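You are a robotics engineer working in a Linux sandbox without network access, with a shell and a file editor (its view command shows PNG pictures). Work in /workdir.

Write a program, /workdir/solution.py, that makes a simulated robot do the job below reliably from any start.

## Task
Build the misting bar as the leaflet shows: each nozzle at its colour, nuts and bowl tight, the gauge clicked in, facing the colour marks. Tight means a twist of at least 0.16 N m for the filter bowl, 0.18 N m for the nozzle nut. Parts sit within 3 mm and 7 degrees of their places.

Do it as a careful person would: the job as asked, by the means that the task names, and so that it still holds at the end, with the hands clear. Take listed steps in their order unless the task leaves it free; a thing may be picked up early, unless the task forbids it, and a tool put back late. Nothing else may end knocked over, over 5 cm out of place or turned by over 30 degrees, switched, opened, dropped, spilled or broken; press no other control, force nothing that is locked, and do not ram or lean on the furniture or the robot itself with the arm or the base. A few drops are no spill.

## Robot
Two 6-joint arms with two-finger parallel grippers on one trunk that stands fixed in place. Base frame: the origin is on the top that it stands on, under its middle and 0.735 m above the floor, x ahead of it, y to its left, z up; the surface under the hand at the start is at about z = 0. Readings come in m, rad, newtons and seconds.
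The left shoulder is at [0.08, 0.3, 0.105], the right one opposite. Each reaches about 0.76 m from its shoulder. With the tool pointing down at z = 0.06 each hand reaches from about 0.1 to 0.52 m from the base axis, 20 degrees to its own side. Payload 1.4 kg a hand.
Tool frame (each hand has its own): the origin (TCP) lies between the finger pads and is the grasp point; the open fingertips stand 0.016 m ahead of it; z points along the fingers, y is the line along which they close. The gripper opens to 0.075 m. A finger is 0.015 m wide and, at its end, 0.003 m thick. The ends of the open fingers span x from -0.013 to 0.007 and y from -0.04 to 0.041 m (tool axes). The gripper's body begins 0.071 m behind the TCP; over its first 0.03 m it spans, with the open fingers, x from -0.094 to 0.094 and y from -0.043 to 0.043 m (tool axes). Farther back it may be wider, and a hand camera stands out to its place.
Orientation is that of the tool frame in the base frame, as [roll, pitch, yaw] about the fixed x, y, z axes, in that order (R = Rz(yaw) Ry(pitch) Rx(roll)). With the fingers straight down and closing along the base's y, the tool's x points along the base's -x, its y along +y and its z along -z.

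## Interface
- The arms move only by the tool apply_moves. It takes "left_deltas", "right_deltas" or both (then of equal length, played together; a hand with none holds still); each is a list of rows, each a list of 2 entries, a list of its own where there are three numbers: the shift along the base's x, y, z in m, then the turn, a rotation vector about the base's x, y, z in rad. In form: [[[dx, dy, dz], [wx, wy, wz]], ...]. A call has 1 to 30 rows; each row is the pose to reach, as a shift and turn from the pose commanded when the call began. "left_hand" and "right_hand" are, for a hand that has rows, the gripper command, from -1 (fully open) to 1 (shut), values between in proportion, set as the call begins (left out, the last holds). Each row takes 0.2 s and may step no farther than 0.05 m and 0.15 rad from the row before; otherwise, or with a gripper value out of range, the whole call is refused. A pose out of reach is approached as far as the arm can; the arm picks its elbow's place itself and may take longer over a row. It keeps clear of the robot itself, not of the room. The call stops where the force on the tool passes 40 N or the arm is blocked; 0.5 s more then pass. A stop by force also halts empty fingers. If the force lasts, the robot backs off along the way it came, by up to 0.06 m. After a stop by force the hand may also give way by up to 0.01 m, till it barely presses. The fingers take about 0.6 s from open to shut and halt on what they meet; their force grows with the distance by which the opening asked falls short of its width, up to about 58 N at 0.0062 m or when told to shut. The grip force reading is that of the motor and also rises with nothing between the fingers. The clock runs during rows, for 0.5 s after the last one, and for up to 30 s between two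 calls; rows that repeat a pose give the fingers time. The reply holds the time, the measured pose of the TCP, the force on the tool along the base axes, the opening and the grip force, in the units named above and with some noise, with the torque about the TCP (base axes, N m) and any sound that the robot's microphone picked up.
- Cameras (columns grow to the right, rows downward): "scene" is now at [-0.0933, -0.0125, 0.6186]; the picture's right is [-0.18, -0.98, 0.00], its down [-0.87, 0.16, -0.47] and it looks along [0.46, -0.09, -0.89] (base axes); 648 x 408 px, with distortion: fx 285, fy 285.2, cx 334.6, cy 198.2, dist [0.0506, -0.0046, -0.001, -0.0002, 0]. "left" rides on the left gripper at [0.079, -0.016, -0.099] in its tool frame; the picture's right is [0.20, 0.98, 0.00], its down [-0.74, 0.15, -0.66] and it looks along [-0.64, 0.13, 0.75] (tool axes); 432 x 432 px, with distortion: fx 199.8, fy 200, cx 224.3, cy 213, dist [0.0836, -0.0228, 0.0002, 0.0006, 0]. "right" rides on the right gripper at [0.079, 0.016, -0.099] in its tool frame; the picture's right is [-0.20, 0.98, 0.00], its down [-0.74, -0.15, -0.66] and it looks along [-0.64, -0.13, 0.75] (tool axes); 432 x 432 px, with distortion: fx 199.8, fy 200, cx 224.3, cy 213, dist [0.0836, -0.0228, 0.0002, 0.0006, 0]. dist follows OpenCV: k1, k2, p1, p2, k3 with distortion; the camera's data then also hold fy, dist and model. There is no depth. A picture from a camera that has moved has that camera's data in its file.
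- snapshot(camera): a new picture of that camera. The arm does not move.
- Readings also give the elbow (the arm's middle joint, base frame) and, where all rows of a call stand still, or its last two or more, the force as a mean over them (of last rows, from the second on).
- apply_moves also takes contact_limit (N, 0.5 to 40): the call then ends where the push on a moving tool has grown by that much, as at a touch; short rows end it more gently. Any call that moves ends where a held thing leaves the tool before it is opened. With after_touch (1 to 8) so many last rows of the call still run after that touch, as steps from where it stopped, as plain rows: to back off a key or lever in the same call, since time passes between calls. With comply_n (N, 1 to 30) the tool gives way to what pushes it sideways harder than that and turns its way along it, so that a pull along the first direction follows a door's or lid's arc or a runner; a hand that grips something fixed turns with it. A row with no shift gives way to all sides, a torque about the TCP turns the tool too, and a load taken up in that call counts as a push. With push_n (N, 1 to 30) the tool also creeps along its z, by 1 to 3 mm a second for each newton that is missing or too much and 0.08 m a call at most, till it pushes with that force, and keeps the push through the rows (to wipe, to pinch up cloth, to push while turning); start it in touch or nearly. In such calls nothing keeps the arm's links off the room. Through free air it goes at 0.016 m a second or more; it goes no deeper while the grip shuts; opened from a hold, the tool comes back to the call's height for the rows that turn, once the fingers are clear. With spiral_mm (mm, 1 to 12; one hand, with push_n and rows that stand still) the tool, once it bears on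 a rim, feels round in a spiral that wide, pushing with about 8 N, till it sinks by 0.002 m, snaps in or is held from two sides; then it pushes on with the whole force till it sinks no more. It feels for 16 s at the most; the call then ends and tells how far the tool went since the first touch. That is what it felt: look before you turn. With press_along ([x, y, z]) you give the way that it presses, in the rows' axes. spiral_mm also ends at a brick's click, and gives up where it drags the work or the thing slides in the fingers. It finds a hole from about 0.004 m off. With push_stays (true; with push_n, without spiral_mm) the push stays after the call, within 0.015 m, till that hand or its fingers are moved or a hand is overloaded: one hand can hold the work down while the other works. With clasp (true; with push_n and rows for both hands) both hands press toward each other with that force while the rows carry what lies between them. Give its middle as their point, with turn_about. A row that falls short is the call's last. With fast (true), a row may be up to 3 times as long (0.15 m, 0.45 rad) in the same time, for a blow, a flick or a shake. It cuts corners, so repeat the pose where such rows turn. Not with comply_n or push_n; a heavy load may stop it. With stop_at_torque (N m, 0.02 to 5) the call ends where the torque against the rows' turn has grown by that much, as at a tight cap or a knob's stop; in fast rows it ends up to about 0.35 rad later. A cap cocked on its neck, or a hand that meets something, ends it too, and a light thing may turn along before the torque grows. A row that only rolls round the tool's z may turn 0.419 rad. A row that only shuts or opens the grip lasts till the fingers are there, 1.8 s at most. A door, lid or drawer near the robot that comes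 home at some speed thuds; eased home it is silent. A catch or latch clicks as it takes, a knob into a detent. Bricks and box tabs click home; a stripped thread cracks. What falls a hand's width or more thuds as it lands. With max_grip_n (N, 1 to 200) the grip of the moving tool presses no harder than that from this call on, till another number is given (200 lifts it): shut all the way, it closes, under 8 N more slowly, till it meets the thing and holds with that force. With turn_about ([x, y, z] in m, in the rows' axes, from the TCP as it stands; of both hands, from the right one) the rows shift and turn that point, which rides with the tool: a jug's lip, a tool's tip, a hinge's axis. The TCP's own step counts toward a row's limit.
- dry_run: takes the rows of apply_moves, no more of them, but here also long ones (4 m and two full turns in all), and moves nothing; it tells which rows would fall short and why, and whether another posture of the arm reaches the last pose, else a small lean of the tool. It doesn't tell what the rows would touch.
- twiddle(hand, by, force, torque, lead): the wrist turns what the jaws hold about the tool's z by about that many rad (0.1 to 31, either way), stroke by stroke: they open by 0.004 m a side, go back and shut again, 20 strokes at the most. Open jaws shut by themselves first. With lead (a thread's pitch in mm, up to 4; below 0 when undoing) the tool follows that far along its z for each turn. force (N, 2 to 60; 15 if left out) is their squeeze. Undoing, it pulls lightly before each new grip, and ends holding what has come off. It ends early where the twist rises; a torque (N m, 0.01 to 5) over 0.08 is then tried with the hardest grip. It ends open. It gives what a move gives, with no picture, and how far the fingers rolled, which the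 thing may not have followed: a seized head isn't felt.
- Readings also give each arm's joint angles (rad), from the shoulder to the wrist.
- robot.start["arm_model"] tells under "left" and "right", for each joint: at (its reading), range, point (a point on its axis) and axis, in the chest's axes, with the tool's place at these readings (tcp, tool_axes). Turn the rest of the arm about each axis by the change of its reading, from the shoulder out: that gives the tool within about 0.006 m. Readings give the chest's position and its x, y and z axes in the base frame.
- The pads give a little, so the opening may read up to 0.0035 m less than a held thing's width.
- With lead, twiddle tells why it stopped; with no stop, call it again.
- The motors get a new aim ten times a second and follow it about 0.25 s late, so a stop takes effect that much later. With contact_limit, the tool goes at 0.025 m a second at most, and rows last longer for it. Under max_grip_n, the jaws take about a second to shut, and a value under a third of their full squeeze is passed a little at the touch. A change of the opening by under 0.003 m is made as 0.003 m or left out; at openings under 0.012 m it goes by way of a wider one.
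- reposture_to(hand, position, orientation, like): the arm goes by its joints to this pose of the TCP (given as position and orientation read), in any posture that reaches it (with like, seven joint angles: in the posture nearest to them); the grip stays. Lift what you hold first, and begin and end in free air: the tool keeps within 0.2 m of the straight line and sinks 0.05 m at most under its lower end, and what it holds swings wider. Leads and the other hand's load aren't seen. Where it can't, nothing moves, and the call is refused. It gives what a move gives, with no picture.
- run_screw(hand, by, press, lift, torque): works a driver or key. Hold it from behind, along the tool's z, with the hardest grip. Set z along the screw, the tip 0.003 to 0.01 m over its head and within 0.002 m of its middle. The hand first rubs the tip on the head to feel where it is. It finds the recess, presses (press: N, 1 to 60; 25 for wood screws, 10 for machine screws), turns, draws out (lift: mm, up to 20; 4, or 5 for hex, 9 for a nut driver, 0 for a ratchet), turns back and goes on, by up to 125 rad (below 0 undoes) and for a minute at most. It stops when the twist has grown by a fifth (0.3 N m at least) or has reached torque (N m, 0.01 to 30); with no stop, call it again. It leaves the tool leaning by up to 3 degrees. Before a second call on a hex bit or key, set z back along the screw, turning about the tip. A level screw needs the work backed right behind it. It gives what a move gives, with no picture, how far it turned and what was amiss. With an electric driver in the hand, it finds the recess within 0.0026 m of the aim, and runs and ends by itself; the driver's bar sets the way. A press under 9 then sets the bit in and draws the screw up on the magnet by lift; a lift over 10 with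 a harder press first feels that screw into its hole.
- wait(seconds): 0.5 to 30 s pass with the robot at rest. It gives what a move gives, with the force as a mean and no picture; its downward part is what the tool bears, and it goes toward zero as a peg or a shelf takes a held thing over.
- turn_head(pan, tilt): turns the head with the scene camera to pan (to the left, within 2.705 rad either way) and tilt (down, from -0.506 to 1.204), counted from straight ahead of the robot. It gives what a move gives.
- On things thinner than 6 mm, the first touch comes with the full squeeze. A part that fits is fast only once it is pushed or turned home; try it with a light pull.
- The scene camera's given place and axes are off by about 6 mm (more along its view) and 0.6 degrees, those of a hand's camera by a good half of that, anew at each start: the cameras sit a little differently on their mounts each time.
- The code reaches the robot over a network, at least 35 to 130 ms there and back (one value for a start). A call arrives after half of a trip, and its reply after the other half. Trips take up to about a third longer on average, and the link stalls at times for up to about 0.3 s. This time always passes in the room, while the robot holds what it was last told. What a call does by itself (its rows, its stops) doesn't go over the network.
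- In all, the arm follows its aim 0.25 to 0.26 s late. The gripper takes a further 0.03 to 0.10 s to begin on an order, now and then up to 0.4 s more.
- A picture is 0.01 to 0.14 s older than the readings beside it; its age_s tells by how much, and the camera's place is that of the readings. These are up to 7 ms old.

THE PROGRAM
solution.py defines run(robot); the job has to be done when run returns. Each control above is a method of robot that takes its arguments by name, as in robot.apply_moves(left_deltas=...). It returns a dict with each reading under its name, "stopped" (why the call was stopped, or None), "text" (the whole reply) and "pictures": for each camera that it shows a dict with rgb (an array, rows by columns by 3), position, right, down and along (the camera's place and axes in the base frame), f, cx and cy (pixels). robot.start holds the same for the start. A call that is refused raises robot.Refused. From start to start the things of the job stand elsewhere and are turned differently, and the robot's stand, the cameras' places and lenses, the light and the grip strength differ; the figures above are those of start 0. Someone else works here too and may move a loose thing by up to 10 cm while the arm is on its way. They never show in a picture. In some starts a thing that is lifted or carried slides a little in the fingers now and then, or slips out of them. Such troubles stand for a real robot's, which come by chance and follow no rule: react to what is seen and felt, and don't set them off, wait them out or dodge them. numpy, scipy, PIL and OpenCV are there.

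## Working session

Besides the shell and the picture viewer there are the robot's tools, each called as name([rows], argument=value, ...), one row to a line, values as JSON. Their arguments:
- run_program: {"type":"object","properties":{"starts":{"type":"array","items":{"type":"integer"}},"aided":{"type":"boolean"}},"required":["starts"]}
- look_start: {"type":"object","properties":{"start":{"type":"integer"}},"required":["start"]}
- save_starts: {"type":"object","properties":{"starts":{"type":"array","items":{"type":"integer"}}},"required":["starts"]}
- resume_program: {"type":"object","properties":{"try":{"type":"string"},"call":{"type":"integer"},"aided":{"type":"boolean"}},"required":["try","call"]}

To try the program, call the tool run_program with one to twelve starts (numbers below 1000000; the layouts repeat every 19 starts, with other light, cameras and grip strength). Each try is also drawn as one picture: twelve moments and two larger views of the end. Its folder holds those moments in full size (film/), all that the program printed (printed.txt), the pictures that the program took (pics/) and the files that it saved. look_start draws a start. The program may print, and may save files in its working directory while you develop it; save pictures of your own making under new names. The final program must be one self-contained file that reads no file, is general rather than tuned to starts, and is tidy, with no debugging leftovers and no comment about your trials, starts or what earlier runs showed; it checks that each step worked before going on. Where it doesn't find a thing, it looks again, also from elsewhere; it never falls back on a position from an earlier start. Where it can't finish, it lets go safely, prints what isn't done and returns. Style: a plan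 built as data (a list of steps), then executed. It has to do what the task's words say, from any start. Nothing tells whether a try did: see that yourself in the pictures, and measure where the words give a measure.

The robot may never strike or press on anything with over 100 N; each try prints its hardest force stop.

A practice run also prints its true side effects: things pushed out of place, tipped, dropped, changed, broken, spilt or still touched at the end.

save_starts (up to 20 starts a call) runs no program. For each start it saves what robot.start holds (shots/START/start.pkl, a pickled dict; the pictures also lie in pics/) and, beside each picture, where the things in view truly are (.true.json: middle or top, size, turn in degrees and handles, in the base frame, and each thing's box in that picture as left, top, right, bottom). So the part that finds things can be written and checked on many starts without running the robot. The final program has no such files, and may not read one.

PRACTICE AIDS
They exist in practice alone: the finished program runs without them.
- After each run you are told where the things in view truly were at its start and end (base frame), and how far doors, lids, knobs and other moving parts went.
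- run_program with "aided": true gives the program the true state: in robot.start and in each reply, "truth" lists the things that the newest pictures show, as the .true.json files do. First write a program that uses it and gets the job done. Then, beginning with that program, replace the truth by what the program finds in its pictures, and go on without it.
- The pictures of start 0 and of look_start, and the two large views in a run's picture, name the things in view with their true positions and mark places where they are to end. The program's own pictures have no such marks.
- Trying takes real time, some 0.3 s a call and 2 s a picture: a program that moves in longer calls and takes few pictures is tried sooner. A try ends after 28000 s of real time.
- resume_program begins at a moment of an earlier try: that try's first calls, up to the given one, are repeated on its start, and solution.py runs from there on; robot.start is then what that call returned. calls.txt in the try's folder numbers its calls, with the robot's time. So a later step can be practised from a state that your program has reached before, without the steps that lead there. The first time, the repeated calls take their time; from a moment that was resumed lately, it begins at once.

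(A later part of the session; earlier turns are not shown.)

View /workdir/pics/v.png

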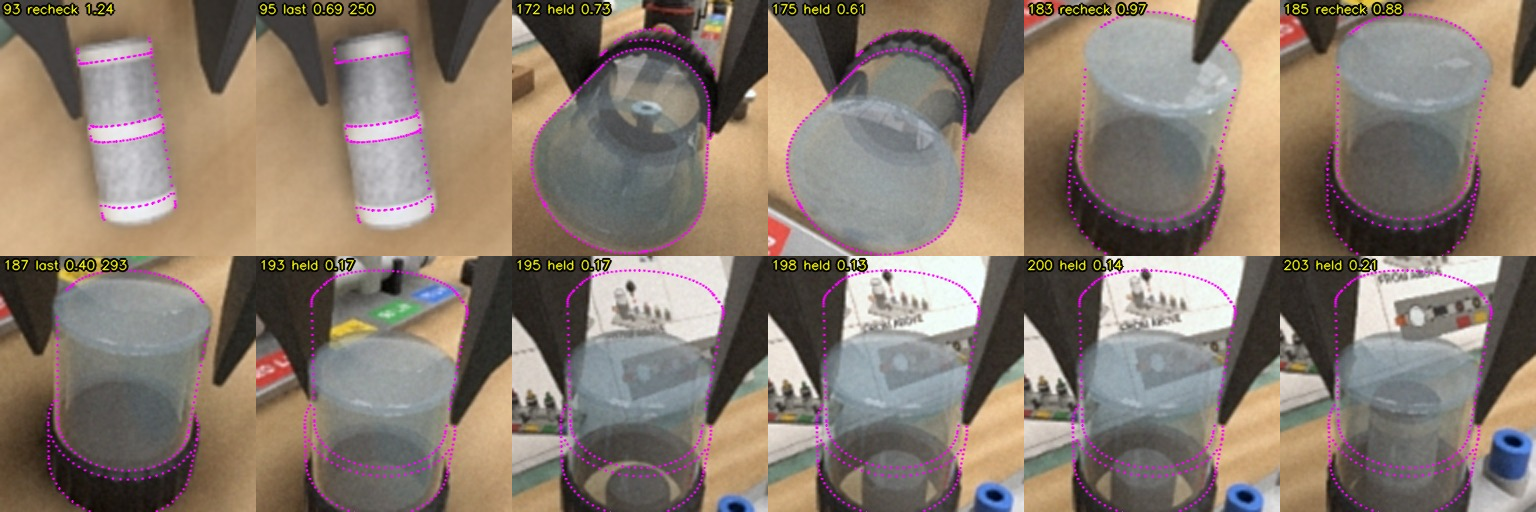

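```bash
cd /workdir; for r in 90 81 78; do echo "#### $r"; a=$(grep -n "===== bowl" runs/021_start$r/log.txt | head -1 | cut -d: -f1); b=$(grep -n "===== strainer" runs/021_start$r/log.txt | head -1 | cut -d: -f1); sed -n "${a},${b}p" runs/021_start$r/log.txt | grep -v "  sink\|sight\|\] cal \|trim\|scrub\|missing\|line up\|  at \|stroke \|doubt\|tap\|over" | cut -c1-175 | head -24; done
```

```text
#### 90
[90 189s c48] --- leg left tilt -85 style 1 (0, 0) total 5.5 [-0.12  0.2   1.97  1.29  1.41 -1.53] (array([274.1, -19.6,  34.1]), False)
[92 197s c49] recheck 1.02 bowl [321.9 378.9  31.9] tip 93 | err [ 0.9 -0.1 -0.1] tilt 92 yaw 20.0 true [321. 379.  32.]
[92 197s c49] !!! has moved
[92 197s c52] --- leg left tilt -85 style 1 (0, 0) total 4.9 [-0.13  0.12  2.03  1.03  1.44 -1.41] (array([274.1, -19.6,  34.1]), False)
[94 203s c52] recheck 0.97 bowl [308.7 374.2  33. ] tip 95 | err [ 0.7  0.2 -0. ] tilt 93 yaw 20.0 true [308. 374.  33.]
[94 203s c52] !!! has moved
[94 203s c53] --- leg left tilt -60 style 1 (0, 0) total 5.0 [-0.43 -0.16  2.37  0.78  0.96 -1.71] (array([248.2,  -4.6,   9. ]), False)
[96 206s c54] recheck 1.08 bowl [307.9 376.   34.7] tip 90 | err [-0.1  2.   1.7] tilt 93 yaw 20.0 true [308. 374.  33.]
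[98 209s c54] last 0.55 bowl [308.1 375.9  34.3] tip 91 | err [-0.9  1.9  2.3] tilt 93 yaw 20.0 true [309. 374.  32.]
[101 216s c54] pick at [1.6 0.7 0.3] [ 0.4  0.1 -0.2]
[102 217s c54] gripped 0.0487 0.0485
[104 219s c56] held 0.23 [-0.2 -0.1  0.2] [ 0.5 -0.7  0.9] bowl [308.7 376.5  62.4] tip 91 | err [-1.3 -0.5  1.4] tilt 93 yaw 12.0 true [310. 377.  61.]
[107 230s c59] held 0.80 [ 1.7 -0.4 -1.9] [ 2.4 -2.   4.4] bowl [254.9 -22.   70.3] tip 23 | err [ 0.9 -2.   4.3] tilt 25 yaw -59.0 true [254. -20.  66.]
[111 239s c59] put down 3.0 tip 20
[113 242s c59] --- leg left tilt 15 style 2 (0, 0) total 0.2 [ 0.99  0.38  1.68  0.88  1.57 -0.12] goal
[115 247s c60] recheck 0.51 bowl [245.3 -22.8  39.3] tip 1 | err [ 1.3 -1.8 -0.7] tilt 2 yaw -41.0 true [244. -21.  40.]
[115 247s c61] found 0.76 bowl [246.5 -25.7  38.1] tip 2 | err [ 2.5 -4.7 -1.9] tilt 2 yaw -41.0 true [244. -21.  40.]
[115 247s c61] !!! the bowl is not where it was
[118 259s c62] found 0.90 bowl [244.2 -19.3  39.4] tip 1 | err [0.2 0.7 0.4] tilt 0 yaw -38.0 true [244. -20.  39.]
[121 268s c62] found 1.29 bowl [244.  -19.7  40.7] tip 1 | err [0.  0.3 1.7] tilt 0 yaw -38.0 true [244. -20.  39.]
[121 268s c62] --- leg left tilt 5 style 1 (0, 0) total 0.5 [ 1.05  0.52  1.54  1.04  1.53 -0.46] goal
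[123 271s c63] recheck 0.46 bowl [245.  -21.9  39.1] tip 1 | err [ 1.  -1.9  0.1] tilt 0 yaw -38.0 true [244. -20.  39.]
[125 274s c64] last 0.19 bowl [244.  -21.4  39.3] tip 0 | err [ 0.  -1.4  0.3] tilt 0 yaw -38.0 true [244. -20.  39.]
[129 281s c64] pick at [ 0.3 -0.4  0.2] [-0.2  0.5 -1.1]
#### 81
[89 187s c47] --- leg left tilt -60 style 1 (0, 0) total 3.7 [ 0.06 -0.09  2.33  0.29  1.54  0.02] (array([257.4,  -7.2,   9. ]), False)
[91 192s c48] recheck 0.10 bowl [367.7 251.5  31.8] tip 93 | err [ 3.7 18.5 -1.2] tilt 93 yaw -101.0 true [364. 233.  33.]
[91 192s c49] !!! the bowl is not where it was
[93 197s c50] found 1.30 bowl [363.8 233.3  31.6] tip 94 | err [-0.2  0.3 -1.4] tilt 93 yaw -101.0 true [364. 233.  33.]
[93 197s c51] --- leg left tilt -60 style 1 (0, 0) total 5.2 [ 0.21 -0.08  2.32  0.29  1.57  0.06] (array([257.4,  -7.2,   9. ]), False)
[95 202s c52] recheck 1.18 bowl [362.4 232.7  34. ] tip 90 | err [-1.6 -0.3  1. ] tilt 93 yaw -101.0 true [364. 233.  33.]
[97 205s c52] last 0.58 bowl [362.7 232.7  33.7] tip 90 | err [-1.3 -0.3  0.7] tilt 93 yaw -101.0 true [364. 233.  33.]
[99 207s c52] pick at [-0.4  0.7 -0.4] [ 0.7  0.8 -0.4]
[100 209s c52] gripped 0.0472 0.0485
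[102 210s c54] held 0.71 [ 0.2 -0.5 -0.3] [0.1 0.1 0.2] bowl [362.2 233.3  62.3] tip 91 | err [-0.8 -0.7  1.3] tilt 93 yaw -102.0 true [363. 234.  61.]
[104 219s c54] held 0.81 [ 0.1  0.2 -0. ] [-0.2  0.  -0.3] bowl [253.9  -7.8  69. ] tip 21 | err [-1.1 -1.8  7. ] tilt 22 yaw 90.0 true [255.  -6.  62.]
[107 223s c54] put down 6.2 tip 20
[109 226s c55] --- leg left tilt 15 style 2 (0, 0) total 0.2 [ 0.99  0.29  1.79  0.78  1.55 -0.  ] goal
[111 231s c55] recheck 0.15 bowl [248.7  -7.8  39.4] tip 0 | err [ 1.7 -2.8  0.4] tilt 0 yaw 91.0 true [247.  -5.  39.]
[111 231s c56] found 0.71 bowl [249.6 -10.3  37.8] tip 2 | err [ 2.6 -5.3 -1.2] tilt 0 yaw 91.0 true [247.  -5.  39.]
[111 231s c56] !!! the bowl is not where it was
[114 242s c56] found 0.93 bowl [252.6  -4.6  39.6] tip 1 | err [0.6 2.4 0.6] tilt 0 yaw 100.0 true [252.  -7.  39.]
[116 245s c58] found 1.63 bowl [252.5  -5.2  41.3] tip 0 | err [0.5 1.8 2.3] tilt 0 yaw 100.0 true [252.  -7.  39.]
[116 245s c58] --- leg right tilt 20 style 2 (0, 0) total 0.4 [0.98 0.21 1.9  0.71 1.58 0.01] goal
[118 248s c58] recheck 0.87 bowl [253.3  -4.9  38.6] tip 1 | err [ 1.3  2.1 -0.4] tilt 0 yaw 100.0 true [252.  -7.  39.]
[120 251s c59] last 0.39 bowl [253.5  -4.5  39.1] tip 0 | err [1.5 2.5 0.1] tilt 0 yaw 100.0 true [252.  -7.  39.]
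[123 257s c59] pick at [ 0.3  0.1 -0.4] [-0.1  0.3  0.6]
[124 258s c59] gripped 0.0429 0.042
[126 260s c60] held 0.58 [-0.3 -0.3 -1.9] [-0.2 -0.1 -0.1] bowl [252.3  -6.1  71.6] tip 0 | err [1.3 1.9 0.6] tilt 1 yaw 100.0 true [251.  -8.  71.]
#### 78
[84 175s c45] --- leg left tilt -55 style 1 (0, 0) total 4.4 [-0.41 -0.43  2.58  0.5   0.98 -0.42] (array([307.3, 248.8,   9.1]), False)
[86 180s c46] recheck -2.68 bowl [274.5 314.3  32.5] tip 93 | err [ 0.5  0.3 -0.5] tilt 93 yaw 167.0 true [274. 314.  33.]
[86 180s c47] found 0.90 bowl [256.  274.8  33.9] tip 95 | err [-5.   2.8  0.9] tilt 93 yaw -109.0 true [261. 272.  33.]
[86 180s c47] !!! the bowl is not where it was
[88 185s c48] found 1.22 bowl [261.7 272.8  33.2] tip 93 | err [0.7 0.8 0.2] tilt 93 yaw -109.0 true [261. 272.  33.]
[88 185s c49] --- leg left tilt -55 style 1 (0, 0) total 5.5 [-0.39 -0.3   2.56  0.59  0.75 -0.45] (array([287.3, 248.7,   9.1]), False)
[90 191s c50] recheck 1.26 bowl [261.3 273.1  34.6] tip 91 | err [0.3 1.1 1.6] tilt 93 yaw -109.0 true [261. 272.  33.]
[92 193s c50] last 0.71 bowl [260.6 272.3  34.3] tip 92 | err [-0.4  1.3  2.3] tilt 92 yaw -111.0 true [261. 271.  32.]
[94 196s c50] pick at [0.8 0.2 0.4] [-0.2  1.   1.7]
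[95 198s c50] gripped 0.0471 0.0485
[97 199s c50] held 0.78 [-0.5 -0.2 -1.1] [ 0.8 -0.3  1.2] bowl [260.9 272.7  63. ] tip 93 | err [-0.1  1.7  2. ] tilt 94 yaw -110.0 true [261. 271.  61.]
[99 204s c51] held 0.68 [-0.  -0.   0.6] [0.  0.3 0. ] bowl [287.9 253.4  67.1] tip 22 | err [1.9 0.4 3.1] tilt 23 yaw -74.0 true [286. 253.  64.]
[102 209s c51] put down 3.3 tip 19
[104 211s c52] --- leg left tilt 10 style 2 (0, 0) total 0.2 [ 0.21 -0.14  2.25  0.82  1.54 -0.04] goal
[106 216s c52] recheck 0.93 bowl [305.6 259.5  39.7] tip 2 | err [ 2.6  1.5 -1.3] tilt 6 yaw -107.0 true [303. 258.  41.]
[106 216s c52] !!! has moved
[106 216s c53] --- leg left tilt 10 style 2 (0, 0) total 0.2 [ 0.2  -0.07  2.19  0.82  1.55 -0.2 ] goal
[108 218s c53] recheck 0.89 bowl [311.8 261.1  38.8] tip 0 | err [ 1.8  0.1 -0.2] tilt 0 yaw -123.0 true [310. 261.  39.]
[110 221s c53] last 0.48 bowl [312.  260.8  38.7] tip 0 | err [ 2.  -0.2 -0.3] tilt 0 yaw -123.0 true [310. 261.  39.]
[112 223s c53] pick at [-0.4  0.7  0.2] [-0.5  0.4 -0. ]
[113 225s c53] gripped 0.0426 0.042
[115 226s c55] held 0.73 [ 1.3  0.6 -1.2] [-0.3 -0.2  0.1] bowl [311.6 261.9  69. ] tip 2 | err [1.6 0.9 0. ] tilt 1 yaw -123.0 true [310. 261.  69.]
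[117 230s c55] held 0.72 [-0.   0.1  0.5] [0.2 0.4 0. ] bowl [322.1  72.7 165.6] tip 10 | err [ 1.1  0.7 -0.4] tilt 10 yaw -119.0 true [321.  72. 166.]
[120 233s c55] held 0.74 [ 0.1 -0.  -0.3] [-0.2 -0.1  0. ] bowl [323.2  71.5 157. ] tip 8 | err [ 1.2  0.5 -0. ] tilt 8 yaw -119.0 true [322.  71. 157.]
```

```bash
cd /workdir; show(){ r=$1; a=$(grep -n "===== $2" runs/021_start$r/log.txt | head -1 | cut -d: -f1); b=$(grep -n "===== $3" runs/021_start$r/log.txt | head -1 | cut -d: -f1); echo "### $r"; sed -n "${a},${b}p" runs/021_start$r/log.txt | grep -v "  sink\|sight\|\] cal \|trim\|scrub\|missing\|line up\|  at \|stroke \|doubt\|tap\|over\|there" | cut -c1-165 | head -$4; }; show 90 "blue nozzle" "nut" 32; show 98 "blue nozzle" nut 18; show 78 "green nozzle" "blue noz" 16; show 78 "strainer in the blue" "red noz" 16; show 95 "yellow noz" "green noz" 10
```

```text
### 90
[468 865s c121] ===== blue nozzle on its strainer
[468 865s c128] --- leg right tilt -95 style 6 (0, 0) total 6.7 [ 0.23 -0.25  2.41  0.92  1.61  0.24] (array([ 276.3, -177.7,   18.8]), False)
[470 875s c128] recheck 1.39 blue nozzle [ 209.2 -258.    16.3] tip 99 | err [ 2.2 -0.  -0.7] tilt 99 yaw 59.0 true [ 207. -258.   17.]
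[472 878s c128] last 0.77 blue nozzle [ 209.3 -257.6   17.1] tip 99 | err [2.3 0.4 0.1] tilt 99 yaw 59.0 true [ 207. -258.   17.]
[473 879s c128] pick at [ 0.  -0.8 -0.4] [-0.5 -0.7  1.4]
[474 881s c128] gripped 0.0166 0.0178
[476 882s c129] held 0.61 [-0.4  0.2  1.1] [-0.2 -2.   0.8] blue nozzle [ 212.1 -257.8   45.3] tip 103 | err [ 3.1  0.2 -0.7] tilt 101 yaw 50.0 true [ 209. -258.   4
[478 887s c129] held 0.60 [-0.1 -0.2 -0. ] [ 0.1 -0.9  0.3] blue nozzle [ 280.3 -178.3   41.1] tip 101 | err [ 2.3 -1.3 -0.9] tilt 98 yaw 2.0 true [ 278. -177.   42.
[482 892s c129] put down -1.4 tip 98
[484 895s c130] --- leg left tilt -70 style 4 (0, 0) total 4.5 [1.14 0.73 1.26 0.7  1.63 0.02] (array([237.1, 218.6,  26. ]), True)
[487 906s c130] recheck 1.47 blue nozzle [ 271.1 -179.9   16.4] tip 100 | err [ 1.1 -1.9 -0.6] tilt 99 yaw 4.0 true [ 270. -178.   17.]
[489 908s c131] last 0.64 blue nozzle [ 271.4 -181.5   16.6] tip 99 | err [ 1.4 -3.5 -0.4] tilt 99 yaw 4.0 true [ 270. -178.   17.]
[496 920s c131] pick at [-0.   0.3  1.9] [-0.9 -0.8 -0.5]
[497 922s c131] gripped 0.0108 0.0117
[499 923s c132] held 0.71 [0.9 0.2 0.3] [-0.1  1.   0.3] blue nozzle [ 271.6 -181.    49. ] tip 99 | err [ 1.6 -2.   0. ] tilt 100 yaw -4.0 true [ 270. -179.   49.]
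[501 930s c132] held 0.76 [ 0.8  0.1 -0.6] [-0.  -0.1  0. ] blue nozzle [249.7 204.4  58.4] tip 23 | err [ 1.7 -1.6  0.4] tilt 22 yaw 26.0 true [248. 206.  58.]
[504 932s c132] held 0.81 [-0.4 -0.  -0.4] [-0.  -1.4 -0. ] blue nozzle [248.  207.4  48.7] tip 22 | err [ 1.  -1.6 -0.3] tilt 20 yaw 28.0 true [247. 209.  49.]
[508 942s c132] held 0.78 [-0.  0. -0.] [-0.  -0.1 -0. ] blue nozzle [249.5 206.2  49.1] tip 22 | err [ 1.5 -1.8  0.1] tilt 20 yaw 27.0 true [248. 208.  49.]
[511 946s c132]   sunk 1.7 [-1.6  3.2 -1.7] bearing 3.1 False
[512 946s c132] held 0.82 [-0.2 -0.1  0.1] [ 0.  -0.2  0. ] blue nozzle [248.7 209.7  42.2] tip 20 | err [ 1.7 -1.3 -0.8] tilt 18 yaw 28.0 true [247. 211.  43.]
[514 949s c133] --- leg right tilt 25 style 3 (0, 0) total 0.5 [ 1.24  0.85  0.88  0.94  1.57 -0.08] goal
[517 961s c134] recheck 0.22 blue nozzle [245.9 205.9  41.7] tip 0 | err [0.9 0.9 0.7] tilt 16 yaw 34.0 true [245. 205.  41.]
[517 961s c134] !!! the blue nozzle is not where it was
[517 961s c134] ===== blue nozzle on its strainer
[520 972s c135] found 0.90 blue nozzle [245.4 204.7  44.4] tip 29 | err [ 0.4 -0.3  3.4] tilt 16 yaw 34.0 true [245. 205.  41.]
[522 975s c136] found 0.74 blue nozzle [243.4 205.6  44.8] tip 29 | err [-1.6  0.6  3.8] tilt 16 yaw 34.0 true [245. 205.  41.]
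[527 990s c137] found 0.81 blue nozzle [248.8 210.   36.2] tip 99 | err [ 3.8  5.  -4.8] tilt 16 yaw 34.0 true [245. 205.  41.]
[534 1010s c139] found 0.92 blue nozzle [243.4 207.2  43.9] tip 3 | err [-1.6  2.2  2.9] tilt 16 yaw 34.0 true [245. 205.  41.]
[543 1029s c142] found 0.86 blue nozzle [244.1 205.9  43.8] tip 27 | err [-0.9  0.9  2.8] tilt 16 yaw 34.0 true [245. 205.  41.]
[543 1029s c142] --- leg right tilt 25 style 3 (0, 0) total 0.8 [1.14 0.87 0.87 1.04 1.52 1.07] goal
[546 1040s c142]    second side 98 115.36261066805693 75.90295680936738
[549 1054s c143] recheck 1.02 blue nozzle [251.5 205.8  36.3] tip 98 | err [ 6.5  0.8 -4.7] tilt 16 yaw 34.0 true [245. 205.  41.]
### 98
[443 837s c103] ===== blue nozzle on its strainer
[443 837s c109] --- leg right tilt -95 style 6 (0, 0) total 8.3 [ 0.17 -0.5   2.57  1.01  1.6   0.43] (array([ 282.5, -217.6,   18.8]), False)
[451 858s c110] recheck 1.74 blue nozzle [ 154.9 -265.9   16.9] tip 98 | err [-0.1 -0.9 -0.1] tilt 99 yaw 76.0 true [ 155. -265.   17.]
[453 861s c110] last 0.76 blue nozzle [ 156.4 -264.6   17.6] tip 98 | err [1.4 0.4 0.6] tilt 99 yaw 76.0 true [ 155. -265.   17.]
[456 867s c110] pick at [5.2 0.7 5.6] [ 0.3  1.3 -1. ]
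[456 867s c110] gripped 0.0296 0.0178
[458 870s c110] !!! the fingers missed the blue nozzle
[458 870s c110] ===== blue nozzle on its strainer
[458 870s c114] --- leg right tilt -95 style 10 (0, 0) total 8.9 [ 0.52 -0.24  2.46  1.09  1.83  0.47] (array([ 282.5, -217.6,   18.8]), False)
[466 889s c115] recheck 1.66 blue nozzle [ 155.  -265.9   16.8] tip 98 | err [ 0.  -0.9 -0.2] tilt 99 yaw 76.0 true [ 155. -265.   17.]
[468 892s c116] last 0.66 blue nozzle [ 157.2 -264.9   17.2] tip 98 | err [2.2 0.1 0.2] tilt 99 yaw 76.0 true [ 155. -265.   17.]
[472 901s c116] pick at [ 0.4 -0.4  0.3] [ 0.6 -0.3  0.8]
[473 902s c116] gripped 0.0168 0.0178
[475 904s c117] held 0.64 [ 1.1 -0.5  0.3] [ 0.2  2.4 -0. ] blue nozzle [ 158.9 -263.5   46.7] tip 98 | err [0.9 0.5 1.7] tilt 101 yaw 73.0 true [ 158. -264.   45.]
[477 909s c117] held 0.72 [ 0.2 -0.3 -0.3] [0.2 0.4 0.5] blue nozzle [ 291.9 -207.1   44.9] tip 99 | err [ 0.9  0.9 -0.1] tilt 102 yaw 28.0 true [ 291. -208.   45.]
[481 914s c117] put down 0.3 tip 99
[483 917s c118] --- leg left tilt -65 style 4 (0, 0) total 5.3 [ 1.16  0.76  1.22  0.58  1.63 -0.01] (array([182.9, 408.6,  26. ]), True)
[486 928s c119] recheck 1.79 blue nozzle [ 281.3 -212.2   16.3] tip 99 | err [ 0.3 -1.2 -0.7] tilt 99 yaw 29.0 true [ 281. -211.   17.]
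### 78
[383 723s c94] ===== green nozzle on its strainer
[383 723s c101] --- leg right tilt 105 style 6 (0, 0) total 6.3 [-1.09 -0.09  2.28  0.81  1.6   0.55] (array([168.8,  -7.2,  18.8]), False)
[385 735s c101] recheck 1.57 green nozzle [ 188.3 -496.    15.1] tip 100 | err [ 1.3 -2.  -0.9] tilt 101 yaw 143.0 true [ 187. -494.   16.]
[387 737s c102] last 0.62 green nozzle [ 187.6 -496.1   15.4] tip 100 | err [ 0.6 -2.1 -0.6] tilt 101 yaw 143.0 true [ 187. -494.   16.]
[389 740s c102] pick at [ 0.7 -0.2 -0.8] [-0.  -0.1 -0.8]
[390 741s c102] gripped 0.0163 0.0178
[392 743s c103] held 0.73 [-0.6  0.  -0.6] [-0.2  0.8 -0.4] green nozzle [ 187.8 -497.9   46.8] tip 100 | err [-0.2 -1.9 -0.2] tilt 100 yaw 141.0 true [ 188. -496.  
[395 752s c103] held 0.69 [ 0.  -0.1 -0.2] [-0.1  0.3 -0.4] green nozzle [161.3  15.7  41.1] tip 97 | err [2.3 1.7 1.1] tilt 97 yaw -23.0 true [159.  14.  40.]
[398 756s c103] put down 0.3 tip 100
[400 758s c104] --- leg left tilt -70 style 4 (0, 0) total 4.3 [ 1.18 -0.09  2.35  0.38  1.36 -0.34] (array([197.6, 151.5,  26. ]), True)
[403 770s c105] recheck 1.82 green nozzle [165.2   6.8  16.8] tip 99 | err [ 0.2 -0.2  0.8] tilt 99 yaw -29.0 true [165.   7.  16.]
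[405 772s c105] last 0.92 green nozzle [165.8   6.8  17.3] tip 99 | err [ 0.8 -0.2  1.3] tilt 99 yaw -29.0 true [165.   7.  16.]
[410 780s c105] pick at [0.1 0.  0.8] [-0.  -0.6  0.3]
[411 781s c105] gripped 0.0106 0.0117
[413 783s c105] held 0.84 [0.5 0.1 0.1] [-0.1 -0.3  0.1] green nozzle [166.3   5.4  48. ] tip 100 | err [ 1.3 -0.6  1. ] tilt 100 yaw -32.0 true [165.   6.  47.]
[415 788s c106] held 0.75 [ 0.2 -0.   0.2] [0.  0.6 0. ] green nozzle [197.8 153.6  56.4] tip 24 | err [ 0.8 -1.4  0.4] tilt 24 yaw 28.0 true [197. 155.  56.]
### 78
[265 537s c71] ===== strainer in the blue port
[265 537s c72] --- leg right tilt -50 style 4 (0, 0) total 2.9 [ 1.38  0.14  2.07  0.46  1.5  -0.1 ] goal
[267 541s c72] recheck -0.18 strainer [132.5  56.2   7.8] tip 77 | err [1.5 3.2 0.8] tilt 76 yaw -4.0 true [131.  53.   7.]
[269 544s c72] last 0.78 strainer [131.9  58.5   8. ] tip 76 | err [0.9 5.5 1. ] tilt 76 yaw -4.0 true [131.  53.   7.]
[274 554s c72] pick at [0.7 2.1 6.1] [1.8 0.7 2.7]
[274 554s c72] gripped 0.0319 0.0178
[276 557s c72] !!! the fingers missed the strainer
[276 557s c72] ===== strainer in the blue port
[276 557s c78] --- leg right tilt -75 style 3 (0, 0) total 4.6 [ 1.53  0.5   1.61  0.93  1.8  -0.06] (array([173.9,  16.8,  13.8]), False)
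[278 565s c79] recheck 0.92 strainer [132.3  55.2   7. ] tip 76 | err [ 1.3  2.2 -0. ] tilt 76 yaw -4.0 true [131.  53.   7.]
[280 568s c79] last 0.63 strainer [133.4  55.8   7.4] tip 77 | err [2.4 2.8 0.4] tilt 76 yaw -4.0 true [131.  53.   7.]
[285 577s c79] pick at [-0.2 -0.7  1.9] [-0.1  0.1  2.5]
[286 579s c79] gripped 0.0171 0.0178
[288 580s c80] held 0.87 [ 1.8 -0.3  1.6] [0.3 0.4 0.4] strainer [134.   55.4  35.9] tip 76 | err [ 2.   2.4 -0.1] tilt 77 yaw -6.0 true [132.  53.  36.]
[290 583s c80] held 0.90 [ 0.1  0.  -0.2] [-0.   0.3  0. ] strainer [166.4  15.6  41. ] tip 78 | err [ 1.4  2.6 -1. ] tilt 79 yaw -39.0 true [165.  13.  42.]
[294 588s c80] put down -0.5 tip 75
### 95
[340 632s c80] ===== yellow nozzle on its strainer
[340 632s c86] --- leg right tilt -105 style 5 (0, 0) total 6.7 [ 0.05 -0.11  2.37  0.96  1.58  0.12] (array([ 290.4, -192.7,   18.8]), False)
[342 642s c86] recheck 1.53 yellow nozzle [ 207.4 -283.8   15.6] tip 99 | err [ 1.4  0.2 -0.4] tilt 99 yaw -66.0 true [ 206. -284.   16.]
[342 642s c87] ===== yellow nozzle on its strainer
[342 642s c92] --- leg right tilt -95 style 6 (0.5, 0) total 7.2 [ 0.17 -0.31  2.46  0.89  1.71  0.24] (array([ 290.4, -192.7,   18.8]), False)
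[344 649s c92] recheck 1.75 yellow nozzle [ 206.  -283.5   17.1] tip 99 | err [0.  0.5 1.1] tilt 99 yaw -66.0 true [ 206. -284.   16.]
[346 652s c92] last 0.76 yellow nozzle [ 206.5 -283.1   17.2] tip 99 | err [0.5 0.9 1.2] tilt 99 yaw -66.0 true [ 206. -284.   16.]
[350 661s c92] pick at [-0.7 -0.2 -0.8] [-0.1 -0.  -0.9]
[351 662s c92] gripped 0.0168 0.0178
[353 664s c92] held 0.85 [-0.1 -0.4 -0.7] [ 0.2 -1.  -0.1] yellow nozzle [ 208.2 -283.3   47.2] tip 102 | err [1.2 0.7 1.2] tilt 101 yaw -62.0 true [ 207. -284.   46
```

```bash
cd /workdir; ls; wc -l src/*.py; cat dev/cfg.json; ls runs | tail -15
```

```text
dev
mont.py
old
pics
runs
shots
solution.py
src
start0
    71 src/devtrace.py
   147 src/m1_geometry.py
   381 src/m2_vision.py
   157 src/m3_models.py
    86 src/m4_rig.py
   351 src/m5_find.py
   265 src/m6_arm.py
   375 src/m7_plan.py
   274 src/m8_bench.py
   191 src/m9_scout.py
   471 src/ma_hands.py
   223 src/mb_job.py
  2992 total
{"cap":3800}
019_start74
020_start76
020_start79
021_start77
021_start78
021_start81
021_start84
021_start85
021_start88
021_start90
021_start91
021_start92
021_start93
021_start95
021_start98
```

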